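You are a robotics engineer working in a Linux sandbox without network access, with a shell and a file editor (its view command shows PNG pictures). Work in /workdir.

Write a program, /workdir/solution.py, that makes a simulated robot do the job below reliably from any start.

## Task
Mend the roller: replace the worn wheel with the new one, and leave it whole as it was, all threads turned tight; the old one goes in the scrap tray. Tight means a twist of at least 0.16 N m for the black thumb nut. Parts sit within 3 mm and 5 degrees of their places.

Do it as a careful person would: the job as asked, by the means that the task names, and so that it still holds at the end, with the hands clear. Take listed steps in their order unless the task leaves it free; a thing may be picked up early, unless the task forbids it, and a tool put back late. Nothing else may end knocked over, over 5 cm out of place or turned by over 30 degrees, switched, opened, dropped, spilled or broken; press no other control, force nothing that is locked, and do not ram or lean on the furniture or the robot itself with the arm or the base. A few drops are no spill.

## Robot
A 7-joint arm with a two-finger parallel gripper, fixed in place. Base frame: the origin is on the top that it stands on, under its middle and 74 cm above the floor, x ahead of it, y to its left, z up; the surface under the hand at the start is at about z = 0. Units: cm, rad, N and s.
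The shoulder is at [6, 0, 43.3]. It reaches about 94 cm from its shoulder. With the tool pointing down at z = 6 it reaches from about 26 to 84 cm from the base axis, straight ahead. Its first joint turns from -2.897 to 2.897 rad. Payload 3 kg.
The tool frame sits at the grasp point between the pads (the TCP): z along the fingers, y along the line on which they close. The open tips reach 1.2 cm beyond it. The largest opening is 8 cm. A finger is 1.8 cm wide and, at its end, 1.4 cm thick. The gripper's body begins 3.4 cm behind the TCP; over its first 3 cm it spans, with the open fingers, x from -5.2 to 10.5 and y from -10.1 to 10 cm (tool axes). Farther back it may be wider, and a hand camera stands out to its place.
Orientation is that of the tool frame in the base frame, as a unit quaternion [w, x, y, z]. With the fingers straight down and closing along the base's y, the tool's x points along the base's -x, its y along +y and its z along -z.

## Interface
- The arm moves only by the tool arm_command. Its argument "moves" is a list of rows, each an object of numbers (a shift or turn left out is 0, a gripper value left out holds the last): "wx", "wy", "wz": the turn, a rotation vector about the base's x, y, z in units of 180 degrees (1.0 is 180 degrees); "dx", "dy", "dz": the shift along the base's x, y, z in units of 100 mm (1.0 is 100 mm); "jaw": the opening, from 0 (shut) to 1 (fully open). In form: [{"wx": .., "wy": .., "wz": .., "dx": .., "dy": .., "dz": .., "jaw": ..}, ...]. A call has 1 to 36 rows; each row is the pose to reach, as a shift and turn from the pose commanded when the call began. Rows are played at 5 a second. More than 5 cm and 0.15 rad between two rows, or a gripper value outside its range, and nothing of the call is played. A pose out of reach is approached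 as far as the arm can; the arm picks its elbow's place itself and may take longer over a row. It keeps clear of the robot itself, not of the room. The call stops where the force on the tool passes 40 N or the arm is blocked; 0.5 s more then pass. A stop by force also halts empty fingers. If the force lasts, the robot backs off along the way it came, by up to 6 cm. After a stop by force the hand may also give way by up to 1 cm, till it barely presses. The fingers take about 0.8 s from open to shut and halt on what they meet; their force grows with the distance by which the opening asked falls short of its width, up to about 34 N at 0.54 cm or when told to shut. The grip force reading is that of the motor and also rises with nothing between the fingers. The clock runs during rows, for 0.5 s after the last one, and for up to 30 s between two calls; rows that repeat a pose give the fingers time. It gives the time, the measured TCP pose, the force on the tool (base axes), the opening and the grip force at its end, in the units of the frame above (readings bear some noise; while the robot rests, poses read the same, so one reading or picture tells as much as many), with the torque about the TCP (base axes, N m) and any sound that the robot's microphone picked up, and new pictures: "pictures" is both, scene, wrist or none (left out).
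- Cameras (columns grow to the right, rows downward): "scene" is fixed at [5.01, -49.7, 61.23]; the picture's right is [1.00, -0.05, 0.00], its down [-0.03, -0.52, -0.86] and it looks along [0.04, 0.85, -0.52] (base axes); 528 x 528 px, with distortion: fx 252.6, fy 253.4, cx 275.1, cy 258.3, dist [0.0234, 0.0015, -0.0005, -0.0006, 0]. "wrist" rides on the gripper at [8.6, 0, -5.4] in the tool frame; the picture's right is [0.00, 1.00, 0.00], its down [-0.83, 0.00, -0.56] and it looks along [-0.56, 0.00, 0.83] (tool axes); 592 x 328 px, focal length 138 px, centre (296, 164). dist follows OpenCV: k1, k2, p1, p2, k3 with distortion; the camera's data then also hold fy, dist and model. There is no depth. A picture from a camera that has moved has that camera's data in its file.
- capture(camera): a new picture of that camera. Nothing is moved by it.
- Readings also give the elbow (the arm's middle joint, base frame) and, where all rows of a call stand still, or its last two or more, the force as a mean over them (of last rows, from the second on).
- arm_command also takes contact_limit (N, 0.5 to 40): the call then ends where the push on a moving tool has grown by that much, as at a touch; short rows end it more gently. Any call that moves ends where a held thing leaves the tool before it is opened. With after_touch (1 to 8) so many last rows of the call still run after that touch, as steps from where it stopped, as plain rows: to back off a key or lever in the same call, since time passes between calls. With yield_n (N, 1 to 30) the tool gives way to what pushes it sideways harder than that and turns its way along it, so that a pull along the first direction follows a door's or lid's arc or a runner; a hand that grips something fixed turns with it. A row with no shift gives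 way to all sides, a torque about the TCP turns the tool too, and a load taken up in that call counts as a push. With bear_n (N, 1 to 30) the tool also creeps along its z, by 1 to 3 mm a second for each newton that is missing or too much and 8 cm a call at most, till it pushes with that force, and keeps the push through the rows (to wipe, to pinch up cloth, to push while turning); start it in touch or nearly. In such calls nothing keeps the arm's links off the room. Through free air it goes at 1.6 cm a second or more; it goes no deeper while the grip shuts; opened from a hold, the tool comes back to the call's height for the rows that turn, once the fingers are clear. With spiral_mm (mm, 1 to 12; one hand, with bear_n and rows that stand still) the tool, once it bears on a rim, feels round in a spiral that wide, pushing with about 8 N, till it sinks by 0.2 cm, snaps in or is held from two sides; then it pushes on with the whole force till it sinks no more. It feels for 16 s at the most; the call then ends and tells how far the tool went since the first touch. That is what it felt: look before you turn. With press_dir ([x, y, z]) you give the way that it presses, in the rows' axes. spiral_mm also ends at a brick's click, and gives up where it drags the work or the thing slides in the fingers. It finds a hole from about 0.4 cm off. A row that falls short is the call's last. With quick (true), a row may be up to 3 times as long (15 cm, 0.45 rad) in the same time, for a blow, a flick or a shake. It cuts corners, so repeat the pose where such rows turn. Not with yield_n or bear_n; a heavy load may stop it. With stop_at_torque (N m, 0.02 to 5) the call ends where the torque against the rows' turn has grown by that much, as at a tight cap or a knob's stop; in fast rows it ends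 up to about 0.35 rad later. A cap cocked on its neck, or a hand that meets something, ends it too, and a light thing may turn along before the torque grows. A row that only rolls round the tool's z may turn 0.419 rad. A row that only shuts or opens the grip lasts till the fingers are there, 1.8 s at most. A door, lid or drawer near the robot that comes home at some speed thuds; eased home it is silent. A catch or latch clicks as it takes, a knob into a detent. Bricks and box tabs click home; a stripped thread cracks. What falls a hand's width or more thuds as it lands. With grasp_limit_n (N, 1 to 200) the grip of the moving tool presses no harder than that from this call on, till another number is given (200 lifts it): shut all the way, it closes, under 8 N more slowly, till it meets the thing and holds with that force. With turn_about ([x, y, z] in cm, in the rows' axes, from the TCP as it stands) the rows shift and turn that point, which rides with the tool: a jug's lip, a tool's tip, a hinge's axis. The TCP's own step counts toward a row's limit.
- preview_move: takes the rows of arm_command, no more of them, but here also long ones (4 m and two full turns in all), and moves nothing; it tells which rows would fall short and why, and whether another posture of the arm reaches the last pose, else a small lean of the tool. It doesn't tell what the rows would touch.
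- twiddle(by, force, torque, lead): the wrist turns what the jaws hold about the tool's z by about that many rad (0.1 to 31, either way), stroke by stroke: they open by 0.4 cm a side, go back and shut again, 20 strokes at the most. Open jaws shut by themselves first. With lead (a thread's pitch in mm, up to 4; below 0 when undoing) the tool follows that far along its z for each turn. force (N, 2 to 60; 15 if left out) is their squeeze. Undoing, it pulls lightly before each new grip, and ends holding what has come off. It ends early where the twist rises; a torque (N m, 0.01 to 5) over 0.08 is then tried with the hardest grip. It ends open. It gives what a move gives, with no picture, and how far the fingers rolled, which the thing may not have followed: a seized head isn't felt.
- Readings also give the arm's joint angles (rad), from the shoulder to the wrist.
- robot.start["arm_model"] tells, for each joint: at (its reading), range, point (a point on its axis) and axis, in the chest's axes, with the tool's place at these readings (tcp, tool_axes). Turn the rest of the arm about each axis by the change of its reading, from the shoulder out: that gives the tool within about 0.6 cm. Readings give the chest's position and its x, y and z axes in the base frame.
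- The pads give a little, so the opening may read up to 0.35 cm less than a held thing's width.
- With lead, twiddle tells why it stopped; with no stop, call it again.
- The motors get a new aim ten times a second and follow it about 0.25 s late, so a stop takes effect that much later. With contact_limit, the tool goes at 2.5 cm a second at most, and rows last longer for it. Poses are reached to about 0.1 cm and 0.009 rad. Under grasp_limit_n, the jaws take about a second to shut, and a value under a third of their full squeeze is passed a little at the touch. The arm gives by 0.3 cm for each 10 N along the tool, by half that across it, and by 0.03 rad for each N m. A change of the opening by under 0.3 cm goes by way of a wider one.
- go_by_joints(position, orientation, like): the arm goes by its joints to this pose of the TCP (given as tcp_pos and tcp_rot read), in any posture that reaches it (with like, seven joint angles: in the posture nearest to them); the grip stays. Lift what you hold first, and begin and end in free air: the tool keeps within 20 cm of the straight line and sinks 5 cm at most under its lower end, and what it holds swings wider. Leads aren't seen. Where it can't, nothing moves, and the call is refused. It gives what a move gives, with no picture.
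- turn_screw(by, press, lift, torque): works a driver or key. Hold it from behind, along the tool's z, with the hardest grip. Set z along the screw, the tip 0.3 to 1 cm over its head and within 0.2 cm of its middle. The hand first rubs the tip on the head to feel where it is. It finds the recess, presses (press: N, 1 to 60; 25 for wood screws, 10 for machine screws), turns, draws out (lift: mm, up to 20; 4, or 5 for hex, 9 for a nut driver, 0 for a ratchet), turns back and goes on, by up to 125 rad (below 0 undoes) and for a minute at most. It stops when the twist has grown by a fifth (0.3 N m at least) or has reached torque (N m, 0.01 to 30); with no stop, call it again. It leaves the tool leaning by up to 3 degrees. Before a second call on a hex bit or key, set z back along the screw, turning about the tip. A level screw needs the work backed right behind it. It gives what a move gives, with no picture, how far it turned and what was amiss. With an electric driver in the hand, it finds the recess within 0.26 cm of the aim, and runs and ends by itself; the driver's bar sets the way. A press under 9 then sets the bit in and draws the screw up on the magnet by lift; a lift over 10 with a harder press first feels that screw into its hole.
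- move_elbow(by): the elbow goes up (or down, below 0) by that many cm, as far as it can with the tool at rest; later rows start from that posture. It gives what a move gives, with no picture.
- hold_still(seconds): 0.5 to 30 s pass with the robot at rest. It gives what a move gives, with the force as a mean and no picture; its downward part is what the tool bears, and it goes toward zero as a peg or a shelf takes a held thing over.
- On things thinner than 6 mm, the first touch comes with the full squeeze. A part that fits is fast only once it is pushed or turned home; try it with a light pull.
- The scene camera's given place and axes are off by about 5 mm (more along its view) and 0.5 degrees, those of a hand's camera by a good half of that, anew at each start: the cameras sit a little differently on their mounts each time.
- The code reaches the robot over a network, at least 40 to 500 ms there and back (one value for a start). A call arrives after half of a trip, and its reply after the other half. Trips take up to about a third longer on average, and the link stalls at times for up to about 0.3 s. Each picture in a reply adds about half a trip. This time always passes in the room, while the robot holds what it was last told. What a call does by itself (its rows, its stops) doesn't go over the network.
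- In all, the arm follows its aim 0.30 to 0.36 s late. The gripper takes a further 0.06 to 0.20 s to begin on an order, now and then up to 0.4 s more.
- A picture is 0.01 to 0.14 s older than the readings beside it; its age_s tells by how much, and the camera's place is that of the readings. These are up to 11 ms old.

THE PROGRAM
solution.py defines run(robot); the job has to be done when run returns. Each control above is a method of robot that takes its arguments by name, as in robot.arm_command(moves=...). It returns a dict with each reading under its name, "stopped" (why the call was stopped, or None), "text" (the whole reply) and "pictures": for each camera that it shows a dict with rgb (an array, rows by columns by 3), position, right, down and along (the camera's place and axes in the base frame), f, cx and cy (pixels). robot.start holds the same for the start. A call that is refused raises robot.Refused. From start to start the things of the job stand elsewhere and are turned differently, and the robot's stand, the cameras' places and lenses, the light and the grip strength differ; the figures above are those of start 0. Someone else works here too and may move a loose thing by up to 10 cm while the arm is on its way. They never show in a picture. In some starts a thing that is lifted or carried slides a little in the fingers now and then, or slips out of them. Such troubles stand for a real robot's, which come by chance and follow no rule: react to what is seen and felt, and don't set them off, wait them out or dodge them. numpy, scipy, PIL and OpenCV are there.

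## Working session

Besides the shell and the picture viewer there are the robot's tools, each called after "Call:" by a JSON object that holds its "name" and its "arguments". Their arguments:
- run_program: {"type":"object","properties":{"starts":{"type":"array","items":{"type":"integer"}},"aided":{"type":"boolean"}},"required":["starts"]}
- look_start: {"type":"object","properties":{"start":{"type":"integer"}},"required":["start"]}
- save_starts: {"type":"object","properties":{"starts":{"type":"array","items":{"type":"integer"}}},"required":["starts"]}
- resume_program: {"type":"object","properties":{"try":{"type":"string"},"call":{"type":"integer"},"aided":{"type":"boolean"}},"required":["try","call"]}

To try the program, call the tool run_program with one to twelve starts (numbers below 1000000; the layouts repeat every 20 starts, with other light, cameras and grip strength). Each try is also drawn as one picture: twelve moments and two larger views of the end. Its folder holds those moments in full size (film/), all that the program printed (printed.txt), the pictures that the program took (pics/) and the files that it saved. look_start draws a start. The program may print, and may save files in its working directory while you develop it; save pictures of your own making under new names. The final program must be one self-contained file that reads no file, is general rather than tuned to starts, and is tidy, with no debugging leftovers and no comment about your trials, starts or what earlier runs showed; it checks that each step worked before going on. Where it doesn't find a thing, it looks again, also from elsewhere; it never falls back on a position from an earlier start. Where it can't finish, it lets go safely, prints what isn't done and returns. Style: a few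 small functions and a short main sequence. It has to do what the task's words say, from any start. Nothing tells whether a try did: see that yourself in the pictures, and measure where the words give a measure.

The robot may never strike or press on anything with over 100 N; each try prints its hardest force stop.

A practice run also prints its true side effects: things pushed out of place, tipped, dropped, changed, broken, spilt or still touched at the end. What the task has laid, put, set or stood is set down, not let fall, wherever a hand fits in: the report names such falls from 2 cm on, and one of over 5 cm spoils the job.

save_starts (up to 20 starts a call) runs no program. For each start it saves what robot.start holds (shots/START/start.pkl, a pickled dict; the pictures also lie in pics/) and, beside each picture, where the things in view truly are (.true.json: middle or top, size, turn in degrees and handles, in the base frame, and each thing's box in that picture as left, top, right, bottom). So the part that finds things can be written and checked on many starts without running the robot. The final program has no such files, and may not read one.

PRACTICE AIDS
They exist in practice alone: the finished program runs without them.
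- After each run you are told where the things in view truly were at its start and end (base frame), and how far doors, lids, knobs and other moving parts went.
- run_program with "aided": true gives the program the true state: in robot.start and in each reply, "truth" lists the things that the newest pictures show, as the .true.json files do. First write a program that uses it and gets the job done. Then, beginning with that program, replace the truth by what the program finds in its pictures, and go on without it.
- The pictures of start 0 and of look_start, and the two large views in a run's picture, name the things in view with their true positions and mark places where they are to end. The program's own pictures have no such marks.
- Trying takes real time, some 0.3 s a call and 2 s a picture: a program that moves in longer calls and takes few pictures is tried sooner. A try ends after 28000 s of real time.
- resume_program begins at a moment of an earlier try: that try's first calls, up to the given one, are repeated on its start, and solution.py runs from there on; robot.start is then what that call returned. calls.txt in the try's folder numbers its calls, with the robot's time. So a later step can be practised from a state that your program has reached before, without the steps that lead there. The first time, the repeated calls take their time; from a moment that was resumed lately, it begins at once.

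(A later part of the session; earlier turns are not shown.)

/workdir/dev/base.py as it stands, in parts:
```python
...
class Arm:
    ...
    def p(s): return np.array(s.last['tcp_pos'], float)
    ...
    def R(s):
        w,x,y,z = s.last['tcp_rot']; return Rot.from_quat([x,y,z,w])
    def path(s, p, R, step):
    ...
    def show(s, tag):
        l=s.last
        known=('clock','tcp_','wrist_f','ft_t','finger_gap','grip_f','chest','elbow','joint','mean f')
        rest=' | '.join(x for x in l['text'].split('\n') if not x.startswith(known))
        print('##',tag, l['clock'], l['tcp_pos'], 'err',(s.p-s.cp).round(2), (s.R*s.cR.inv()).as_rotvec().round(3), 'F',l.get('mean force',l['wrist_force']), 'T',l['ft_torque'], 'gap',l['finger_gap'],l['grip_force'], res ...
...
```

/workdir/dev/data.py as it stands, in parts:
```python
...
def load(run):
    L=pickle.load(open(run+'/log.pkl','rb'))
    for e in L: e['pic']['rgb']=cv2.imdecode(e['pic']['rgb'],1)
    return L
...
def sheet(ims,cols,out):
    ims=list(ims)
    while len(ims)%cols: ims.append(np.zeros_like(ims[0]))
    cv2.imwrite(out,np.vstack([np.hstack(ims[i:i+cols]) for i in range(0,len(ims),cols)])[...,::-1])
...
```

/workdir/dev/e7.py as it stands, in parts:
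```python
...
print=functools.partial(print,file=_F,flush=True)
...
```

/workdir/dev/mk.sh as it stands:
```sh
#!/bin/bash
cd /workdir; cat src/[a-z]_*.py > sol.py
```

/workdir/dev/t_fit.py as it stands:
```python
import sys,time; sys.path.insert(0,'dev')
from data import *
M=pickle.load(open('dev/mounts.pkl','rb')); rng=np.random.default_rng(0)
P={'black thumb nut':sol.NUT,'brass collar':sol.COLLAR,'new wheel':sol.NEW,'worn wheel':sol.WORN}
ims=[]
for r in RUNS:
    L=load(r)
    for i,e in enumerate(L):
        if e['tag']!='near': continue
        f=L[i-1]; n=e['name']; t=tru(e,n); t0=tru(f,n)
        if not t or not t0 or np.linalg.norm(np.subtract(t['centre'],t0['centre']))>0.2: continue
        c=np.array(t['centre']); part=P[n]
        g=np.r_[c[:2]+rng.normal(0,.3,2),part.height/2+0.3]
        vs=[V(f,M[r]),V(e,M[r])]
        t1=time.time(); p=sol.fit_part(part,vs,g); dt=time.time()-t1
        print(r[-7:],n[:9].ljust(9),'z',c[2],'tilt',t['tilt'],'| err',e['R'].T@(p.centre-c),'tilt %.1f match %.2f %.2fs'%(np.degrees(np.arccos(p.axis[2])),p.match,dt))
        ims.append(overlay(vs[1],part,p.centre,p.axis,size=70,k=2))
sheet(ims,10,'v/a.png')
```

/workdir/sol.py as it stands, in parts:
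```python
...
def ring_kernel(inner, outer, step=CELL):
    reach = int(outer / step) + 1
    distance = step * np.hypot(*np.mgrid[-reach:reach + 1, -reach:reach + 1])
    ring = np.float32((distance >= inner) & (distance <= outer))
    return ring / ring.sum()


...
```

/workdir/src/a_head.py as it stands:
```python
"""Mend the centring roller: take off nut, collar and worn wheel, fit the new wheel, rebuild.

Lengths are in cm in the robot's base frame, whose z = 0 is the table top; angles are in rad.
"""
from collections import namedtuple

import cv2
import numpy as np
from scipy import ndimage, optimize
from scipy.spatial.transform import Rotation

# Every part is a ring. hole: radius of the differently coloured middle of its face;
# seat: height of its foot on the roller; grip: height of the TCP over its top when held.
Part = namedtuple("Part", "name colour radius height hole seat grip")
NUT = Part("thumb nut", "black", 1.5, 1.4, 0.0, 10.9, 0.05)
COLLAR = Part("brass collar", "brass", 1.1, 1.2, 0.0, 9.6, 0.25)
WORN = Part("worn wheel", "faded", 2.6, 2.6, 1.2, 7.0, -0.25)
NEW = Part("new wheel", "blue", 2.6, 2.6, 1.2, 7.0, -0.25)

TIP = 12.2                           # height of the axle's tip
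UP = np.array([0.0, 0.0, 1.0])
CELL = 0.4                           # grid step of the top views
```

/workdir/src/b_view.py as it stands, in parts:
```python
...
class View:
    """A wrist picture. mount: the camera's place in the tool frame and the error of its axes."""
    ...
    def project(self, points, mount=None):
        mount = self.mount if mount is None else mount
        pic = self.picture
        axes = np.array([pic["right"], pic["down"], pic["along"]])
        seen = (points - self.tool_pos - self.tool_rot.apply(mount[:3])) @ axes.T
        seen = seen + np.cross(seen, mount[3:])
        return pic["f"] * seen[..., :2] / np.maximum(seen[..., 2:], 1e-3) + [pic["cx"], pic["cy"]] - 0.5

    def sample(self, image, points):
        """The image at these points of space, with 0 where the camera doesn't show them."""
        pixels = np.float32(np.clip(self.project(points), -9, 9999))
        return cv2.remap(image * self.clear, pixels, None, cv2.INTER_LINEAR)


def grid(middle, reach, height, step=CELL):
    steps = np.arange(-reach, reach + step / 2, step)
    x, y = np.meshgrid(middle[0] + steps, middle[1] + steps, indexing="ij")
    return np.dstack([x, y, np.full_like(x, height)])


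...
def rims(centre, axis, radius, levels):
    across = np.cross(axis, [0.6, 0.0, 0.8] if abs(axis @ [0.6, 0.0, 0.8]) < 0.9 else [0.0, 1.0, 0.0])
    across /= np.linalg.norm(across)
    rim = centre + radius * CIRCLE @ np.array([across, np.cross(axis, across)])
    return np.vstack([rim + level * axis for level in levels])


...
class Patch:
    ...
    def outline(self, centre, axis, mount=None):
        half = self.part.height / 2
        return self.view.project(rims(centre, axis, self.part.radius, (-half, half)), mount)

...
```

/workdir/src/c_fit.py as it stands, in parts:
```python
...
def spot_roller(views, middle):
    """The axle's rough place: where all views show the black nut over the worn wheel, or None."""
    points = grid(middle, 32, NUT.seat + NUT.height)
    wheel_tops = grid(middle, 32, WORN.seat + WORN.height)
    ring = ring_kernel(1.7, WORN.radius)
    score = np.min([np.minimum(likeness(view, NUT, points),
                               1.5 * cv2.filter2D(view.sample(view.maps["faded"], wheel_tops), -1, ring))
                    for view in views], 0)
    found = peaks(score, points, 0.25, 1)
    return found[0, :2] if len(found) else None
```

View /workdir/v/a.png

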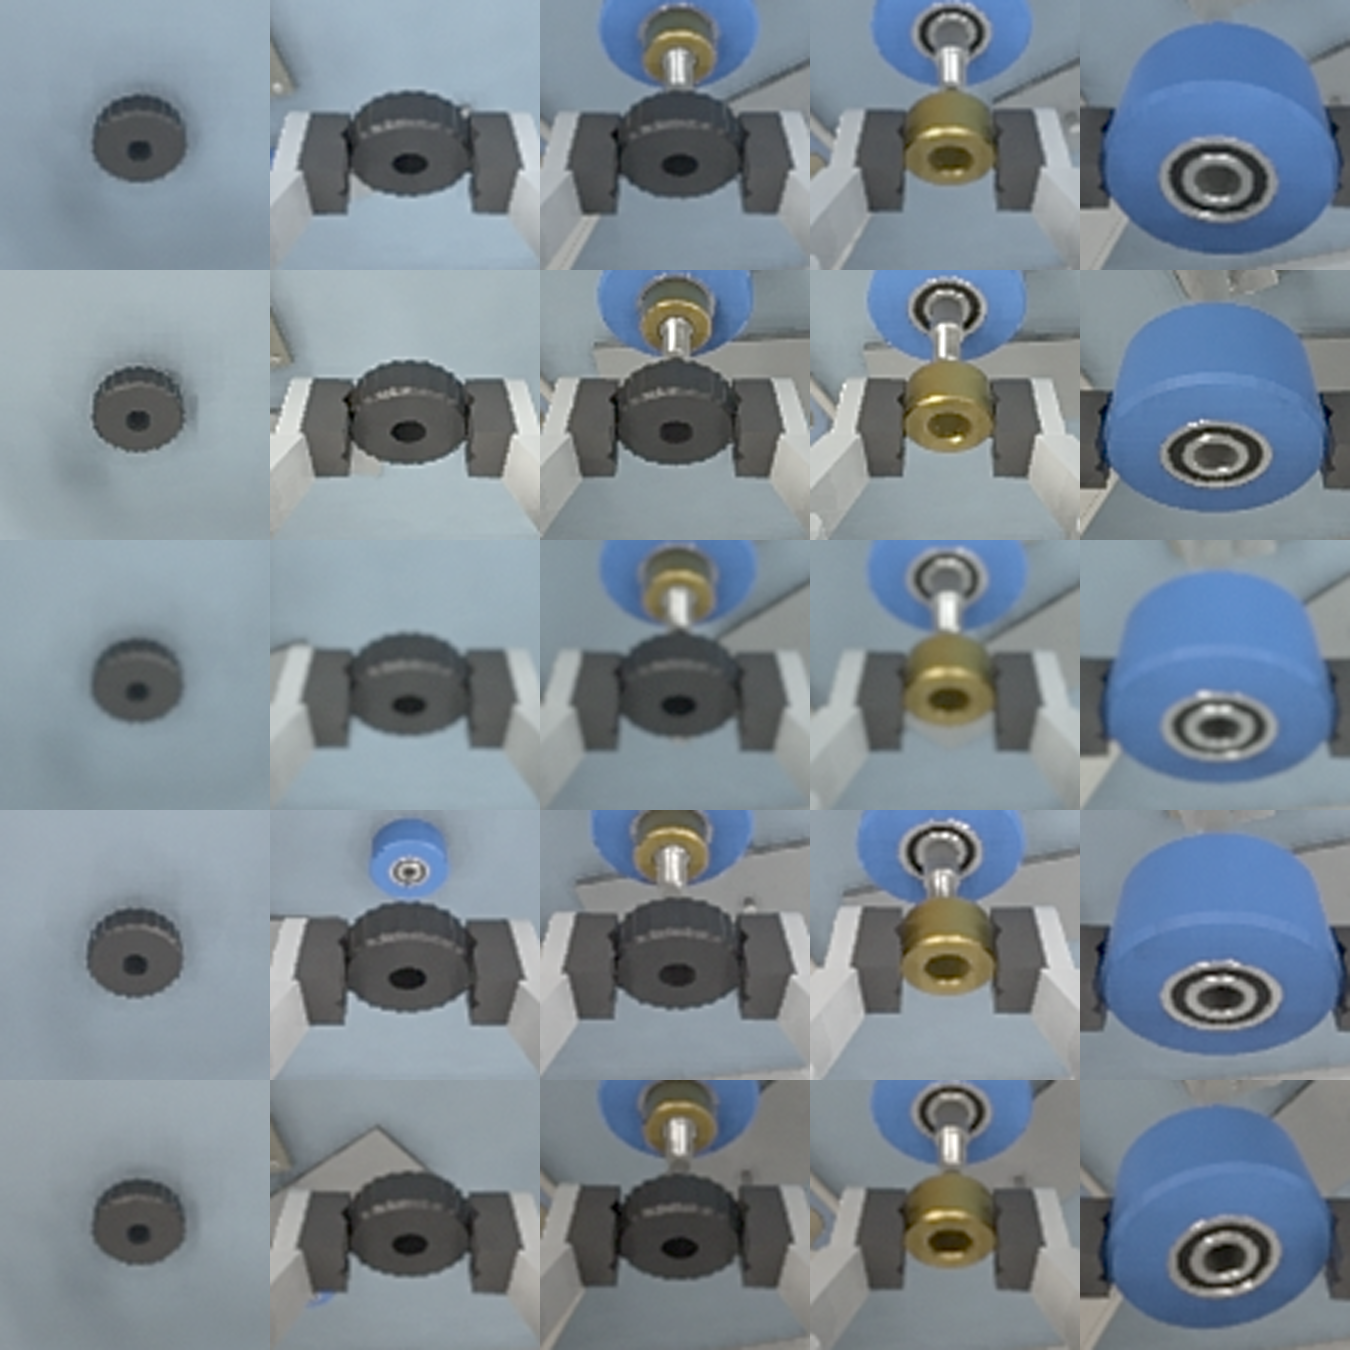

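```bash
cd /workdir && python3 - <<'E'
s=open('src/a_head.py').read()
a=s.index('# Every part'); b=s.index('TIP =')
s=s[:a]+'''# Every part is a ring. shown: the ends, from its middle, of the rim that a camera above sees;
# hole: radius of the differently coloured middle of its face; seat: height of its middle on
# the roller; grip: how far over its middle the TCP holds it.
Part = namedtuple("Part", "name colour radius height shown hole seat grip")
NUT = Part("thumb nut", "black", 1.5, 1.4, (-0.2, 0.62), 0.0, 11.6, 0.75)
COLLAR = Part("brass collar", "brass", 1.1, 1.2, (-0.42, 0.6), 0.0, 10.2, 0.8)
WORN = Part("worn wheel", "faded", 2.6, 2.6, (-1.15, 1.3), 1.3, 8.3, 1.05)
NEW = WORN._replace(name="new wheel", colour="blue")

'''+s[b:]
open('src/a_head.py','w').write(s)
s=open('src/c_fit.py').read()
s=s.replace('''        half = self.part.height / 2
        return self.view.project(rims(centre, axis, self.part.radius, (-half, half)), mount)''','''        return self.view.project(rims(centre, axis, self.part.radius, self.part.shown), mount)''')
s=s.replace("NUT.seat + NUT.height)","NUT.seat + NUT.height / 2)").replace("WORN.seat + WORN.height)","WORN.seat + WORN.height / 2)")
open('src/c_fit.py','w').write(s)
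E
bash dev/mk.sh; python3 dev/t_fit.py | grep -v wheel | head -20
cat > dev/t4.py <<'E'
import sys,time,json; sys.path.insert(0,'dev')
from data import *
for i in range(20):
    s=pickle.load(open(f'shots/{i}/start.pkl','rb'))
    T={}
    for f in glob.glob(f'shots/{i}/**/*.true.json',recursive=True):
        j=json.load(open(f))
        for t in (j if isinstance(j,list) else j.get('things',j.get('truth',[]))):
            if 'centre' in t: T[t['name']]=np.array(t['centre'])
    w,x,y,z=s['tcp_rot']; R=Rot.from_quat([x,y,z,w]); p=np.array(s['tcp_pos'])
    v=sol.View(s['pictures']['wrist'],p,R,8,np.array([8.6,0,-5.44,0,0,0]))
    g=sol.spot_roller([v],p[:2])
    c=T.get('black thumb nut',T.get('worn wheel'))
    print(i,p,'x',R.apply([1,0,0])[:2],'nut',c,'spot',g,'new',T.get('new wheel'),'tray',T.get('scrap tray'),'leaf',T.get('roller leaflet'))
E
python3 dev/t4.py
```

```text
_start1 brass col z 0.6 tilt 0 | err [-0.1   0.05 -0.  ] tilt 4.8 match 0.85 0.22s
_start1 black thu z 0.7 tilt 0 | err [-0.06  0.07 -0.09] tilt 13.6 match 0.87 0.19s
_start2 brass col z 0.6 tilt 0 | err [-0.2   0.01  0.16] tilt 5.7 match 0.76 0.19s
_start2 black thu z 0.7 tilt 0 | err [-0.1   0.06 -0.07] tilt 15.8 match 0.87 0.21s
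_start3 brass col z 0.6 tilt 0 | err [-0.07  0.05 -0.04] tilt 6.5 match 0.86 0.17s
_start3 black thu z 0.7 tilt 0 | err [-0.02  0.   -0.18] tilt 13.5 match 0.89 0.23s
_start4 brass col z 0.6 tilt 0 | err [-0.02 -0.01 -0.03] tilt 4.6 match 0.80 0.15s
_start4 black thu z 0.7 tilt 0 | err [-0.02 -0.05 -0.23] tilt 13.3 match 0.87 0.21s
_start5 brass col z 0.6 tilt 0 | err [-0.11  0.    0.03] tilt 3.8 match 0.82 0.20s
_start5 black thu z 0.7 tilt 0 | err [-0.11  0.03 -0.08] tilt 14.1 match 0.88 0.26s
_start6 brass col z 0.6 tilt 0 | err [-0.07 -0.01  0.04] tilt 2.9 match 0.84 0.21s
_start6 black thu z 0.7 tilt 0 | err [-0.04 -0.   -0.18] tilt 12.1 match 0.87 0.19s
_start7 brass col z 0.6 tilt 0 | err [-0.08 -0.02 -0.06] tilt 5.9 match 0.87 0.18s
_start7 black thu z 0.7 tilt 0 | err [ 0.01  0.02 -0.15] tilt 13.6 match 0.89 0.24s
_start8 brass col z 0.6 tilt 0 | err [-0.09 -0.01 -0.03] tilt 5.3 match 0.86 0.17s
_start8 black thu z 0.7 tilt 0 | err [-0.06 -0.05 -0.14] tilt 11.7 match 0.88 0.20s
_start9 brass col z 0.6 tilt 0 | err [-0.1  -0.03  0.06] tilt 4.8 match 0.85 0.19s
_start9 black thu z 0.7 tilt 0 | err [-0.11  0.01 -0.09] tilt 14.1 match 0.88 0.25s
start10 brass col z 0.6 tilt 0 | err [-0.05  0.02 -0.03] tilt 7.1 match 0.85 0.24s
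start10 black thu z 0.7 tilt 0 | err [-0.06 -0.03 -0.18] tilt 14.3 match 0.89 0.16s
0 [46.09 22.48 30.55] x [-1.  0.] nut [53.6 21.3 11.6] spot [52.89 21.28] new [48.2 23.3  1.9] tray [46.5  7.2  1.5] leaf [72.3  5.7 13.3]
1 [ 46.27 -14.63  36.78] x [-1.  0.] nut [60.7 21.3 11.6] spot None new [71.  30.7  2.1] tray [53.6  7.2  1.5] leaf None
2 [27.41 38.29 36.34] x [-1.  0.] nut [64.2 24.9 11.6] spot [29.01 51.89] new [70.7 36.3  2.1] tray None leaf None
3 [46.14 18.57 30.99] x [-1.  0.] nut [53.6 28.4 11.6] spot [52.94 28.17] new [67.6 44.2  2.1] tray [46.5 14.3  1.5] leaf [74.5 13.7 13.3]
4 [ 47.29 -10.79  32.3 ] x [-1.  0.] nut [53.6 28.4 11.6] spot None new [44.1 41.5  1.3] tray [46.5 14.3  1.5] leaf [69.  10.2 13.3]
5 [44.01 34.6  33.15] x [-1.  0.] nut [64.2 24.9 11.6] spot [63.21 25.4 ] new [77.  39.3  1.8] tray [57.1 10.7  1.5] leaf None
6 [ 45.55 -16.69  31.93] x [-1.  0.] nut [50.1 10.7 11.6] spot [49.95 10.51] new [57.  28.5  2.1] tray [43.  -3.4  1.5] leaf [66.  -7.3 13.3]
7 [36.03 38.59 30.74] x [-1.  0.] nut [67.7 21.3 11.6] spot None new [74.  20.9  1.9] tray None leaf None
8 [47.95  7.46 30.64] x [-1.  0.] nut [57.1 17.8 11.6] spot [57.15 17.86] new [74.3 37.2  1.3] tray [50.1  3.7  1.5] leaf [78.9  3.8 13.3]
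9 [33.57 29.65 40.64] x [-1.  0.] nut [67.7 28.4 11.6] spot [64.37 28.85] new [67.  44.4  2.1] tray None leaf None
10 [38.7  25.6  35.44] x [-1.  0.] nut [53.6 21.3 11.6] spot [52.7 21.6] new [68.5 25.7  1.9] tray [46.5  7.2  1.5] leaf None
11 [ 19.55 -46.06  33.65] x [-1.  0.] nut [ 53.  -22.8  11.6] spot [ 13.55 -14.86] new [ 63.  -23.7   2.1] tray [ 38.  -27.8   1.5] leaf [ 49.1 -47.1  13.3]
12 [18.41 44.9  31.26] x [-1.  0.] nut [32.8 53.  11.6] spot [32.81 52.9 ] new [20.8 68.3  2.1] tray [37.8 38.   1.5] leaf [56.2 45.1 13.3]
13 [18.71 51.77 34.04] x [-1.  0.] nut [53.6 28.4 11.6] spot None new [40.8 33.1  1.3] tray None leaf None
14 [35.74 31.13 31.35] x [-1.  0.] nut [53.6 21.3 11.6] spot [52.94 21.53] new [37.8 15.2  1.3] tray [46.5  7.2  1.5] leaf None
15 [ 41.4  -24.91  39.88] x [-1.  0.] nut [ 63.  -27.8  11.6] spot [ 62.2  -27.71] new [ 69.1 -22.7   1.8] tray [ 48.  -32.8   1.5] leaf None
16 [21.98 36.7  39.22] x [-1.  0.] nut [53.6 28.4 11.6] spot [52.78 27.5 ] new [57.  39.   1.8] tray None leaf None
17 [29.3  33.8  38.51] x [-1.  0.] nut [64.2 24.9 11.6] spot [61.3 26.2] new [63.1 42.   2.1] tray None leaf None
18 [30.65 27.89 38.36] x [-1.  0.] nut [60.7 21.3 11.6] spot [60.65 21.49] new [50.9 25.1  1.3] tray None leaf None
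19 [ 48.21 -12.57  32.01] x [-1.  0.] nut [53.6 28.4 11.6] spot None new [58.6 30.8  2.1] tray [46.5 14.3  1.5] leaf [66.3  6.7 13.3]
```

```bash
cd /workdir && cat > dev/t4.py <<'E'
import sys,time,json; sys.path.insert(0,'dev')
from data import *
ims=[]
for i in range(20):
    s=pickle.load(open(f'shots/{i}/start.pkl','rb'))
    w,x,y,z=s['tcp_rot']; R=Rot.from_quat([x,y,z,w]); p=np.array(s['tcp_pos'])
    v=sol.View(s['pictures']['wrist'],p,R,8,np.array([8.6,0,-5.44,0,0,0]))
    pts=sol.grid([0,0],90,1.5,1.0)
    top=v.sample(v.maps['yellow'],pts)
    sc=cv2.filter2D(top,-1,sol.ring_kernel(0,6.5,1.0))
    k=np.unravel_index(sc.argmax(),sc.shape)
    print(i,pts[k][:2],'%.2f'%sc[k])
    im=v.picture['rgb'].copy(); cv2.putText(im,str(i),(5,320),0,1,(255,0,0),2)
    ims.append(cv2.resize(im,None,fx=0.65,fy=0.65,interpolation=cv2.INTER_AREA))
sheet(ims,4,'v/a.png')
E
python3 dev/t4.py
```

```text
0 [47.  7.] 0.91
1 [54.  7.] 0.95
2 [57. 10.] 0.85
3 [47. 15.] 0.92
4 [46. 15.] 0.98
5 [58. 10.] 0.90
6 [43. -3.] 0.94
7 [62.  6.] 0.91
8 [51.  4.] 0.93
9 [61. 14.] 0.90
10 [48.  7.] 0.89
11 [ 39. -28.] 0.96
12 [39. 38.] 0.92
13 [48. 13.] 0.92
14 [47.  7.] 0.93
15 [ 48. -33.] 0.90
16 [47. 13.] 0.90
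17 [58. 10.] 0.91
18 [55.  6.] 0.92
19 [47. 14.] 0.96
```

View /workdir/v/a.png

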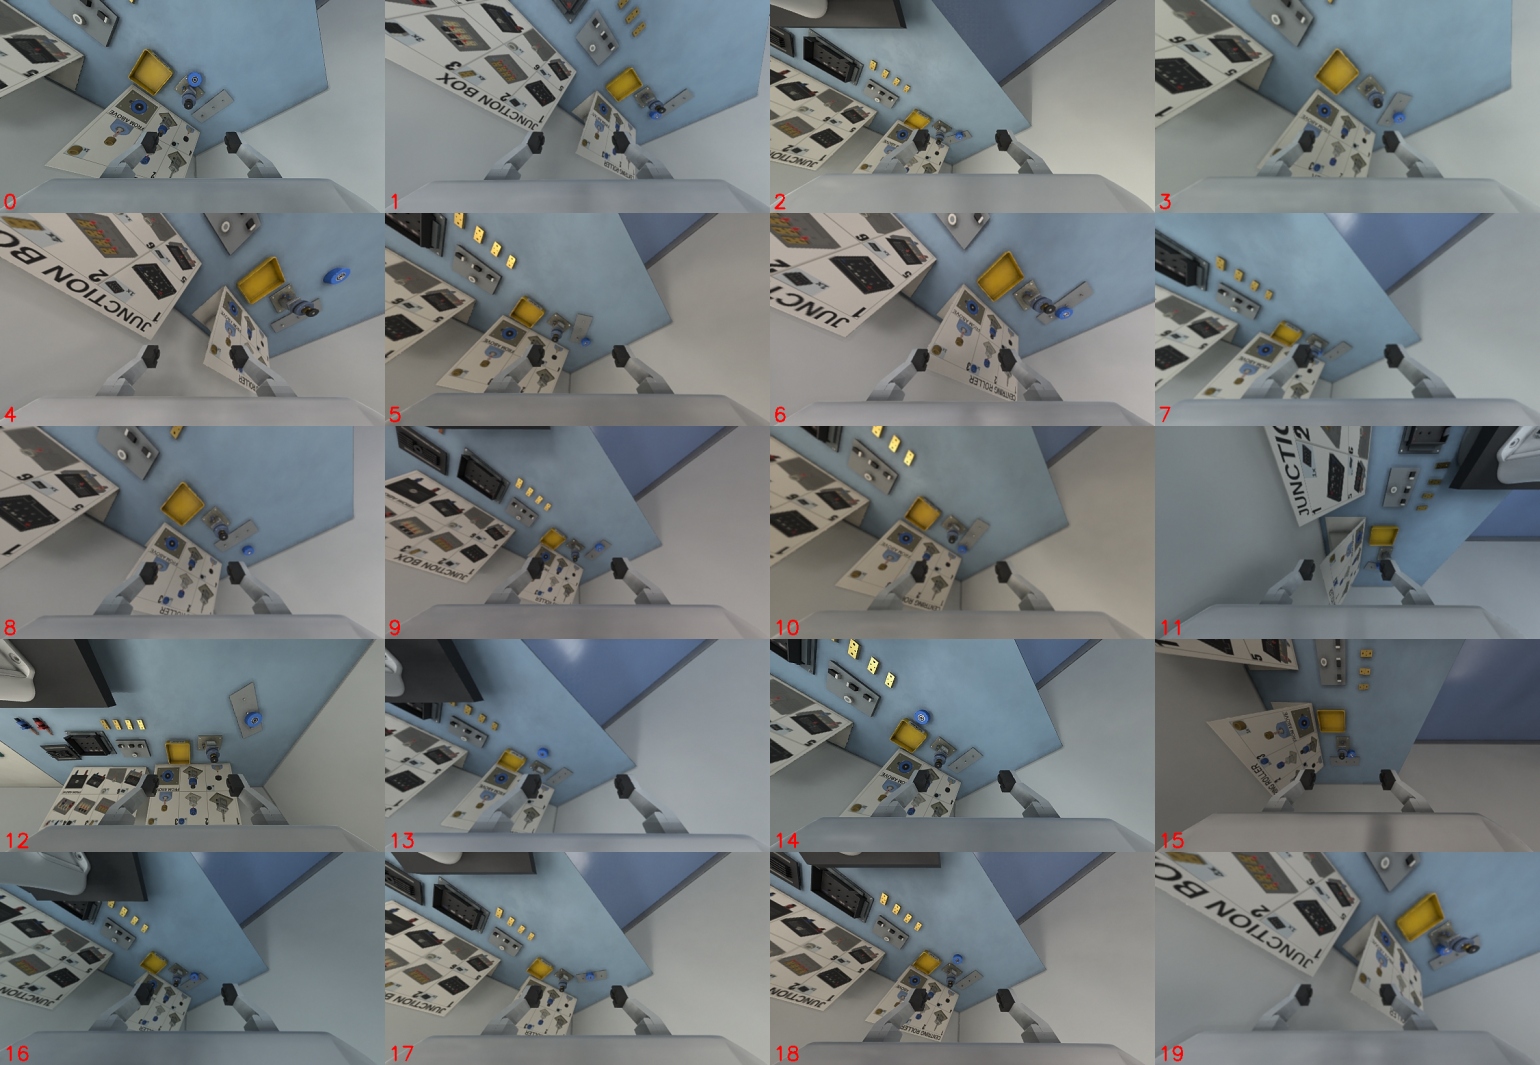

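```bash
cd /workdir && rm src/*.py && cat > src/a_head.py <<'E'
"""Mend the centring roller: take off nut, collar and worn wheel, fit the new wheel, rebuild.

Lengths are in cm in the robot's base frame, whose z = 0 is the table top; angles are in rad.
"""
import re
from collections import namedtuple

import cv2
import numpy as np
from scipy import ndimage, optimize
from scipy.spatial.transform import Rotation

# Every part is a ring. shown: the ends, from its middle, of the rim that a camera above sees;
# hole: radius of the differently coloured middle of its face; seat: height of its middle on
# the roller; grip: how far over its middle the TCP holds it.
Part = namedtuple("Part", "name colour radius height shown hole seat grip")
NUT = Part("thumb nut", "black", 1.5, 1.4, (-0.2, 0.62), 0.0, 11.6, 0.75)
COLLAR = Part("brass collar", "brass", 1.1, 1.2, (-0.42, 0.6), 0.0, 10.2, 0.8)
WORN = Part("worn wheel", "faded", 2.6, 2.6, (-1.15, 1.3), 1.3, 8.3, 1.05)
NEW = WORN._replace(name="new wheel", colour="blue")

Pose = namedtuple("Pose", "centre axis match")
Tray = namedtuple("Tray", "centre yaw match")

TIP = 12.2                           # height of the axle's tip
THREAD = 0.73                        # the nut's way from the start of its thread to its seat
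TRAY_SIZE = np.array([13.0, 11.0, 3.0])
TRAY_FLOOR = 0.4
TIGHT = 0.26                         # N m
CARRY = 17.0                         # TCP height at which a held part clears the roller
SURVEY = 32.0                        # TCP height that clears the leaflets too
CELL = 0.4                           # grid step of the top views
UP = np.array([0.0, 0.0, 1.0])


class Setback(Exception):
    """A step went wrong in a way that another try may mend."""


class Trouble(Exception):
    """The job cannot go on."""


E
cat > src/b_view.py <<'E'
# ---------------------------------------------------------------- pictures

def ramp(value, zero, one):
    return np.clip((value - zero) / (one - zero), 0, 1)


def colour_maps(shade):
    """How much each pixel has each colour of the job (0 to 1); shade is 1 for the gripper's grey."""
    level = np.log(shade)
    blue = level[..., 2] - level[..., 0]
    green = level[..., 1] - (level[..., 0] + level[..., 2]) / 2
    light = level.mean(-1)
    calm_blue, calm_green = (cv2.GaussianBlur(c, (0, 0), 1.0) for c in (blue, green))
    bluish = ramp(calm_blue, 0.09, 0.16) * ramp(calm_blue, 0.55, 0.42)
    return {
        "light": shade.mean(-1),
        "black": ramp(light, -0.7, -1.1) * ramp(abs(blue), 0.5, 0.25),
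        "blue": ramp(blue, 0.35, 0.8),
        "brass": ramp(blue, 0.1, -0.35) * ramp(green, 0.03, 0.09) * ramp(calm_green, 0.36, 0.28),
        "yellow": ramp(blue, -0.2, -0.6) * ramp(green, 0.05, 0.15),
        "faded": bluish * ramp(calm_green, 0.01, -0.015),
        "table": bluish * ramp(calm_green, -0.02, 0.005) * ramp(light, -0.9, -0.7),
    }


def lattice(x, y, z):
    return np.array([[a, b, c] for a in x for b in y for c in z], float)


def grid(middle, reach, height, step=CELL):
    steps = np.arange(-reach, reach + step / 2, step)
    x, y = np.meshgrid(middle[0] + steps, middle[1] + steps, indexing="ij")
    return np.dstack([x, y, np.full_like(x, height)])


def distance(points, place):
    """Distance seen from above."""
    return np.linalg.norm(points[..., :2] - place[:2], axis=-1)


def finger_points(gap, side):
    pad = lattice((-0.9, 0.9), side * (gap / 2 + np.array([0.0, 1.4])), (-0.9, 1.2))
    stem = lattice((-1.1, 1.1), side * (gap / 2 + np.array([0.3, 2.8])), (-3.4,))
    return np.vstack([pad, stem])


class View:
    """A wrist picture. mount: the camera's place in the tool frame and the error of its axes."""

    def __init__(self, picture, tool_pos, tool_rot, mount, hiding):
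        self.picture, self.tool_pos, self.tool_rot, self.mount = picture, tool_pos, tool_rot, mount
        rgb = np.float32(picture["rgb"]) + 4
        rows, cols = rgb.shape[:2]
        gripper_body = rgb[int(0.9 * rows):, cols // 4:3 * cols // 4]
        self.maps = colour_maps(rgb / np.median(gripper_body.reshape(-1, 3), 0))
        hidden = np.zeros((rows, cols), np.uint8)
        hidden[int(0.8 * rows):] = 1
        for solid in hiding:
            outline = self.project(tool_pos + tool_rot.apply(solid))
            cv2.fillConvexPoly(hidden, cv2.convexHull(np.int32(outline.round())), 1)
        self.clear = 1 - np.float32(cv2.dilate(hidden, np.ones((9, 9))))

    def project(self, points, mount=None):
        mount = self.mount if mount is None else mount
        pic = self.picture
        axes = np.array([pic["right"], pic["down"], pic["along"]])
        seen = (points - self.tool_pos - self.tool_rot.apply(mount[:3])) @ axes.T
        seen = seen + np.cross(seen, mount[3:])
        return pic["f"] * seen[..., :2] / np.maximum(seen[..., 2:], 1e-3) + [pic["cx"], pic["cy"]] - 0.5

    def sample(self, colour, points):
        """That colour at a grid of points in space; 0 where the camera doesn't show them."""
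        pixels = np.float32(np.clip(self.project(points), -9, 9999))
        image = self.clear if colour is None else self.clear * self.maps[colour]
        return cv2.remap(image, pixels, None, cv2.INTER_LINEAR)


def ring_kernel(inner, outer, step=CELL):
    reach = int(outer / step) + 1
    radius = step * np.hypot(*np.mgrid[-reach:reach + 1, -reach:reach + 1])
    return np.uint8((radius >= inner) & (radius <= outer))


def ring_mean(top_view, inner, outer, step=CELL):
    ring = ring_kernel(inner, outer, step)
    return cv2.filter2D(top_view, -1, ring / ring.sum())


def best_cell(score):
    return np.unravel_index(score.argmax(), score.shape)


def solve(residuals, start):
    return optimize.least_squares(lambda change: residuals(start + change), np.zeros(len(start)), x_scale=0.1,
                                  loss="soft_l1", f_scale=0.4, xtol=1e-3, ftol=1e-4, max_nfev=25).x + start


E
cat > src/c_fit.py <<'E'
# ---------------------------------------------------------------- finding the parts

CIRCLE = np.array([[np.cos(a), np.sin(a)] for a in np.linspace(0, 2 * np.pi, 48, endpoint=False)])


def square_to(axis):
    """Two unit vectors at right angles to the axis and to each other."""
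    first = np.cross(axis, np.eye(3)[np.abs(axis).argmin()])
    return np.array([first, np.cross(axis, first)]) / np.linalg.norm(first)


def rims(centre, axis, radius, levels):
    rim = centre + radius * CIRCLE @ square_to(axis)
    return np.vstack([rim + level * axis for level in levels])


def half_height(part, axis):
    """How far a part with this axis reaches below its middle."""
    return part.height / 2 * abs(axis[2]) + part.radius * np.hypot(*axis[:2])


def outside(pixels, shape):
    """Distance in px from the convex outline of these image points; below 0 inside."""
    return (pixels @ CIRCLE.T - (shape @ CIRCLE.T).max(0)).max(1)


class Patch:
    """The pixels round a part in one view, to compare with the part drawn at a trial pose."""

    def __init__(self, view, part, centre, axis, border):
        self.view, self.part = view, part
        shape = view.project(rims(centre, axis, part.radius, part.shown))
        size = view.clear.shape[::-1]
        low, high = (np.clip(np.int32(b), 0, size) for b in (shape.min(0) - border, shape.max(0) + border + 1))
        pixels = np.mgrid[low[0]:high[0], low[1]:high[1]].reshape(2, -1).T
        self.pixels = pixels[(view.clear[pixels[:, 1], pixels[:, 0]] > 0) & (outside(pixels, shape) < border)]
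        self.seen = view.maps[part.colour][self.pixels[:, 1], self.pixels[:, 0]]
        self.area = cv2.contourArea(cv2.convexHull(np.float32(shape)))

    def drawn(self, centre, axis, swell):
        view, part = self.view, self.part
        shape = view.project(rims(centre, axis, part.radius, part.shown))
        cover = 0.5 - 0.5 * np.tanh(outside(self.pixels, shape) - swell)
        if part.hole:
            face = np.sign(axis @ (view.picture["position"] - centre)) * part.height / 2
            hole = view.project(rims(centre, axis, part.hole, (face,)))
            cover *= 0.5 + 0.5 * np.tanh(outside(self.pixels, hole) + swell)
        return cover

    def match(self, centre, axis, swell=0.0):
        """Overlap of the drawn and the seen part, 0 to 1; 0 where it is mostly out of sight."""
        drawn = self.drawn(centre, axis, swell)
        if drawn.sum() <= 0.4 * self.area:
            return 0.0
        return np.minimum(drawn, self.seen).sum() / np.maximum(drawn, self.seen).sum()


def fit_part(part, views, centre, axis=UP, spread=(2, 2, 0.6), tilt_spread=0.2):
    """The pose that explains the views best, near a guess that is good to about these spreads."""
    scale = np.r_[spread, tilt_spread, tilt_spread, 0.4]

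    def unpack(values):
        shift, turn, swell = np.split(values * np.minimum(scale, 1), [3, 5])
        return centre + shift, Rotation.from_rotvec(turn @ square_to(axis)).apply(axis), swell[0]

    def residuals(values):
        middle, up, swell = unpack(values)
        sunk = max(0.0, half_height(part, up) - middle[2])
        errors = [patch.drawn(middle, up, swell) - patch.seen for patch in patches]
        return np.concatenate(errors + [0.5 * values / np.maximum(scale, 1), [20 * sunk]])

    values = np.zeros(6)
    for border in (7, 3):
        patches = [Patch(view, part, *unpack(values)[:2], border) for view in views]
        values = solve(residuals, values)
    return Pose(*unpack(values)[:2], min(patch.match(*unpack(values)) for patch in patches))


def fit_loose(part, views, place):
    """Fit a part that lies about at this place, flat or, if that fits clearly better, on its side."""
    flat = fit_part(part, views, np.r_[place[:2], part.height / 2 + 0.2])
    if flat.match > 0.8 or flat.match < 0.3:
        return flat
    on_side = max((fit_part(part, views, np.r_[flat.centre[:2], part.radius + 0.2], np.r_[way, 0.0])
                   for way in CIRCLE[:24:6]), key=lambda pose: pose.match)
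    return on_side if on_side.match > flat.match + 0.06 else flat


def likeness(view, part, points):
    """For each point of a level grid, how well the top of the part lying there would show."""
    top = view.sample(part.colour, points)
    return ring_mean(top, 1.1 * part.hole, 0.85 * part.radius) - ring_mean(top, part.radius + 0.4, part.radius + 1.2)


def peaks(score, points, least):
    """The places of the local maxima of a top view, the highest first."""
    tops = (score == ndimage.maximum_filter(score, int(4 / CELL))) & (score > least)
    return points[tops][np.argsort(-score[tops])]


# ---------------------------------------------------------------- finding the roller and the tray

def roller_guesses(view, near):
    """Places where the view may show the black nut over the worn wheel."""
    points = grid(near, 28, TIP)
    wheel = ring_mean(view.sample(WORN.colour, grid(near, 28, WORN.seat + WORN.height / 2)), 1.7, WORN.radius)
    return peaks(np.minimum(likeness(view, NUT, points), 1.5 * wheel), points, 0.15)[:3, :2]


def axle_tip(view, near):
    """Where the view shows the axle's bright tip in the dark nut, close to this place; or None."""
    step = 0.05
    points = grid(near, 3.5, TIP, step)
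    light = view.sample("light", points)
    contrast = ring_mean(light, 0, 0.25, step) - cv2.dilate(light, ring_kernel(0.8, 1.1, step))
    contrast[distance(points, near) > 2] = 0
    best = best_cell(contrast)
    if contrast[best] < 0.08:
        return None
    weight = ramp(light, light[best] - 0.7 * contrast[best], light[best] - 0.2 * contrast[best])
    weight *= distance(points, points[best]) < 0.7
    return np.tensordot(weight, points, 2) / weight.sum()


def calibrate(views, near):
    """The axle's place and the camera's true mount, from views of the tip from several sides."""
    scale = np.array([1, 1, 1, 0.02, 0.02, 0.02])
    tips = [axle_tip(view, near) for view in views]
    sightings = [(view, view.project(tip)) for view, tip in zip(views, tips) if tip is not None]

    def misses(values):
        tip = np.r_[near + values[:2], TIP]
        return np.ravel([view.project(tip, view.mount + values[2:] * scale) - pixel for view, pixel in sightings])

    values = solve(lambda values: np.r_[misses(values), values[2:]], np.zeros(8))
    if np.sum(np.abs(misses(values)).reshape(-1, 2).max(1) < 1.0) < len(views) - 1:
        raise Setback("the views of the axle disagree")
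    return near + values[:2], views[0].mount + values[2:] * scale


def tray_outline(points, centre, yaw):
    """Distance of the points from the outer rim of a tray standing so; below 0 inside."""
    axes = np.array([[np.cos(yaw), np.sin(yaw)], [-np.sin(yaw), np.cos(yaw)]])
    return (np.abs((points[..., :2] - centre) @ axes.T) - TRAY_SIZE[:2] / 2).max(-1)


def find_tray(view, near, reach):
    """The best place for the yellow tray within reach of this place; its match is about 1 if seen whole."""
    foot, rim = grid(near, reach + 9, 0.0), grid(near, reach + 9, TRAY_SIZE[2])
    yellow, shown = (np.minimum(view.sample(colour, foot), view.sample(colour, rim)) for colour in ("yellow", None))
    found = []
    for yaw in np.arange(0, np.pi, np.pi / 18):
        edge = tray_outline(grid((0, 0), 24 * CELL, 0.0), np.zeros(2), yaw)
        inside, around = np.float32(edge < 0), np.float32((edge > 0) & (edge < 1.5))
        score = (cv2.filter2D(yellow, -1, inside - around) - 0.3 * cv2.filter2D(shown - yellow, -1, inside))
        found.append(Tray(foot[best_cell(score)][:2], yaw, score.max() / inside.sum()))
    return max(found, key=lambda tray: tray.match)


E
cat > src/d_bench.py <<'E'
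# ---------------------------------------------------------------- the table round the roller

def clearance(free):
    return CELL * ndimage.distance_transform_edt(free)


class Bench:
    """Top view round the roller: how far each place is from walls, leaflets and the table's edge."""

    def __init__(self, views, axle, tray):
        self.axle, self.points = axle, grid(axle, 52, 0.0)
        bare = np.max([view.sample("table", self.points) for view in views], 0) > 0.5
        patches, _ = ndimage.label(cv2.morphologyEx(np.uint8(bare), cv2.MORPH_OPEN, ring_kernel(0, 0.9)))
        bare = patches == np.bincount(patches[patches > 0], minlength=2).argmax()
        low = bare | (distance(self.points, axle) < 7) | (tray_outline(self.points, tray.centre, tray.yaw) < 1)
        self.room = clearance(clearance(~low) < 7) - 7
        self.yard = self.free_place(bare, axle, 9)

    def at(self, top_view, points):
        cells = (points[..., :2] - self.points[0, 0, :2]) / CELL
        return ndimage.map_coordinates(top_view, np.moveaxis(np.atleast_2d(cells), -1, 0), order=1, mode="nearest")

    def free_place(self, bare, near, wanted):
        """A place of bare table, near this one, where the hand can work all round."""
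        space = np.minimum.reduce([clearance(bare), self.room - 7, distance(self.points, self.axle) - 10,
                                   22 - abs(distance(self.points, np.zeros(2)) - 54)])
        best = best_cell(np.minimum(space, wanted) - 0.3 * distance(self.points, near))
        if space[best] < 3:
            raise Setback("there is no free place on the table")
        return self.points[best][:2]


E
cat > dev/data.py <<'E'
import pickle, glob, cv2, numpy as np, sys, time
sys.path.insert(0,'/workdir')
import sol
from scipy.spatial.transform import Rotation as Rot
np.set_printoptions(precision=2,suppress=True,linewidth=200)
P={'black thumb nut':sol.NUT,'brass collar':sol.COLLAR,'new wheel':sol.NEW,'worn wheel':sol.WORN}
def load(run):
    L=pickle.load(open(run+'/log.pkl','rb'))
    for e in L: e['pic']['rgb']=cv2.imdecode(e['pic']['rgb'],1)
    return L
RUNS=sorted(glob.glob('runs/010_*')+glob.glob('runs/011_*'),key=lambda r:int(r.split('start')[1]))
def tru(e,name):
    for t in e['truth']:
        if t['name']==name and 'centre' in t: return t
def sheet(ims,cols,out):
    ims=list(ims)
    while len(ims)%cols: ims.append(np.zeros_like(ims[0]))
    cv2.imwrite(out,np.vstack([np.hstack(ims[i:i+cols]) for i in range(0,len(ims),cols)])[...,::-1])
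def V(e,mount=None,held=None):
    hide=[sol.finger_points(e['gap'],s) for s in (-1,1)]
    if held: hide.append(sol.rims(sol.UP*held.grip,sol.UP,held.radius+0.3,(-held.height/2,held.height/2+0.3)))
    return sol.View(e['pic'],e['p'],Rot.from_matrix(e['R']),np.array([8.6,0,-5.44,0,0,0]) if mount is None else mount,hide)
def paint(v):
    m=v.maps; o=np.zeros(m['blue'].shape+(3,))+128
    for k,c in dict(table=(150,220,220),faded=(200,0,200),black=(0,0,0),blue=(0,0,255),yellow=(255,255,0),brass=(255,100,0)).items():
        o=o*(1-m[k][...,None])+m[k][...,None]*c
    return np.uint8(o*(0.5+0.5*v.clear[...,None]))
def pick(L,tag,n=None): return [e for e in L if e['tag']==tag and (n is None or e['name']==n)]
def overlay(v,part,centre,axis=None,size=60,k=5,painted=False):
    axis=sol.UP if axis is None else axis
    centre=np.asarray(centre,float)
    u=np.clip(v.project(centre),0,[592,328]); x0,y0=np.int32(u-size//2)
    src=paint(v) if painted else v.picture['rgb']
    im=cv2.copyMakeBorder(src,200,200,200,200,0)[y0+200:y0+200+size,x0+200:x0+200+size]
    im=cv2.resize(im,None,fx=k,fy=k,interpolation=cv2.INTER_CUBIC)
    for rad,lev in ((part.radius,part.shown[1]),(part.radius,part.shown[0])):
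        p=(v.project(sol.rims(centre,axis,rad,(lev,)))-[x0,y0]+0.5)*k-0.5
        cv2.polylines(im,[np.int32(p*8)],True,(255,0,0) if lev>0 else (0,255,0),1,cv2.LINE_AA,3)
    return im
def topview(v,pts):
    return cv2.remap(v.picture['rgb'],np.float32(np.clip(v.project(pts),-9,9999)),None,cv2.INTER_LINEAR)
E
cat > dev/t5.py <<'E'
import sys; sys.path.insert(0,'dev')
from data import *
M=pickle.load(open('dev/mounts.pkl','rb')); ims=[]
for r in RUNS:
    L=load(r); c=np.array(tru(pick(L,'cal')[0],'black thumb nut')['centre'][:2])
    S=pick(L,'survey'); sv=[V(e,M[r]) for e in S+pick(L,'cal')]
    tt=tru(S[-2],'scrap tray'); t=time.time()
    tray=sol.find_tray(sv[len(S)-2],S[-2]['p'],20); dt=time.time()-t
    g=sol.roller_guesses(sv[len(S)-2],tray.centre)
    o=[]
    for tag in('carried','low','put'):
        e=pick(L,tag,'worn wheel')[0]; t2=sol.find_tray(V(e,M[r],sol.WORN if tag!='put' else None),e['p'],12)
        o.append('%s %s %.0f %.2f'%(tag,t2.centre-e['p'][:2],np.degrees(t2.yaw),t2.match))
    print(r[-7:],tt['size'],tray.centre-tt['centre'][:2],'%.0f %.2f'%(np.degrees(tray.yaw),tray.match),tt['yaw'],'|',*o,'| g',(g-c).ravel())
    b=sol.Bench(sv,c,tray)
    im=topview(sv[0],b.points).copy()
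    for lev,col in((0,(255,0,0)),(12,(0,255,0))):
        cs,_=cv2.findContours(np.uint8(b.room>lev),cv2.RETR_LIST,cv2.CHAIN_APPROX_NONE); cv2.drawContours(im,cs,-1,col,1)
    k=np.int32((b.yard-b.points[0,0,:2])/sol.CELL); cv2.circle(im,(int(k[1]),int(k[0])),4,(255,0,255),-1)
    ims.append(im)
sheet(ims,5,'v/a.png')
E
bash dev/mk.sh; python3 dev/t5.py
```

```text
_start1 [11.0, 13.0, 3.0] [-0.13  0.23] 130 0.90 -135.0 | carried [-0.2 -0.2] 130 0.82 low [-0.2 -0.2] 130 0.30 put [-0.2  0.2] 130 0.41 | g [ -0.43  -0.27  12.77 -14.67  -0.03 -21.87]
_start2 [11.0, 13.0, 3.0] [0.1  0.22] 130 0.90 -135.0 | carried [-0.2  0.2] 130 0.80 low [-0.2 -0.2] 130 0.28 put [-0.2  0.2] 130 0.39 | g [ -0.2   -0.38  10.2  -15.58   6.2  -28.38]
_start3 [11.0, 13.0, 3.0] [0.18 0.2 ] 130 0.90 -135.0 | carried [-0.2 -0.2] 130 0.82 low [-0.2 -0.2] 140 0.28 put [-0.2 -0.2] 140 0.39 | g [ -0.12  -0.3   16.28 -12.3    3.08 -19.1 ]
_start4 [11.0, 13.0, 3.0] [ 0.16 -0.07] 130 0.91 -135.0 | carried [ 0.2 -0.2] 130 0.81 low [-0.2 -0.2] 140 0.28 put [-0.2 -0.2] 140 0.40 | g [ -0.14  -0.17  11.06 -15.37  -1.34 -22.57]
_start5 [11.0, 13.0, 3.0] [0.22 0.14] 130 0.90 -135.0 | carried [-0.2 -0.2] 130 0.81 low [-0.2 -0.2] 130 0.28 put [0.2 0.2] 130 0.39 | g [ -0.08  -0.06  11.52 -15.26  -0.48 -22.86]
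_start6 [11.0, 13.0, 3.0] [0.2  0.25] 130 0.90 -135.0 | carried [-0.2 -0.2] 130 0.83 low [-0.2 -0.2] 130 0.30 put [-0.2  0.2] 130 0.42 | g [ -0.1   -0.25  11.5  -15.05  -0.9  -22.25]
_start7 [11.0, 13.0, 3.0] [0.25 0.17] 130 0.89 -135.0 | carried [-0.2 -0.2] 130 0.81 low [-0.6 -0.2] 130 0.31 put [-0.2  0.2] 130 0.41 | g [ -0.35  -0.33   9.25 -17.13  -2.75 -23.93]
_start8 [11.0, 13.0, 3.0] [0.17 0.1 ] 140 0.90 -135.0 | carried [-0.2 -0.2] 130 0.85 low [-0.6 -0.2] 130 0.30 put [-0.2 -0.2] 130 0.40 | g [ -0.43  -0.4   16.77 -11.6    3.97 -18.4 ]
_start9 [11.0, 13.0, 3.0] [ 0.2  -0.19] 130 0.90 -135.0 | carried [-0.2 -0.2] 130 0.82 low [-0.2  0.2] 140 0.27 put [ 0.2 -0.2] 140 0.39 | g [ -0.    -0.29  14.   -12.29   0.8  -19.49]
start10 [11.0, 13.0, 3.0] [0.04 0.34] 130 0.90 -135.0 | carried [-0.2  0.2] 130 0.84 low [-0.2  0.2] 130 0.29 put [0.2 0.2] 130 0.39 | g [ -0.26  -0.16  12.54 -15.36  -0.26 -22.16]
start11 [11.0, 13.0, 3.0] [0.14 0.08] 90 0.95 180.0 | carried [-0.2  0.2] 90 0.89 low [-0.2  0.2] 90 0.35 put [-0.2 -0.2] 90 0.43 | g [ -0.46  -0.12  -4.86 -18.92 -18.46 -14.92]
start12 [11.0, 13.0, 3.0] [-0.14 -0.  ] 0 0.94 -90.0 | carried [-0.2 -0.2] 0 0.89 low [-0.2  0.2] 0 0.32 put [0.2 0.2] 0 0.45 | g [  0.06  -0.2   18.06  -8.2   14.46 -21.  ]
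start13 [11.0, 13.0, 3.0] [ 0.14 -0.19] 130 0.90 -135.0 | carried [-0.2 -0.2] 130 0.85 low [-0.6 -0.2] 140 0.31 put [-0.2  0.2] 140 0.40 | g [ -0.16  -0.29  12.24 -13.89  -0.16 -21.49]
start15 [11.0, 13.0, 3.0] [-0.14  0.12] 90 0.94 180.0 | carried [-0.2 -0.2] 90 0.84 low [ 0.2 -0.2] 90 0.31 put [ 0.2 -0.2] 90 0.45 | g [ -0.34  -0.08  -3.14 -18.48 -17.14 -14.48]
start19 [11.0, 13.0, 3.0] [ 0.19 -0.18] 130 0.89 -135.0 | carried [-1.8 -3.4] 140 0.93 low [-1.8 -2.6] 140 0.61 put [-1.4 -1.4] 140 0.88 | g [ -0.11  -0.28   8.69 -18.68  -3.71 -24.28]
```

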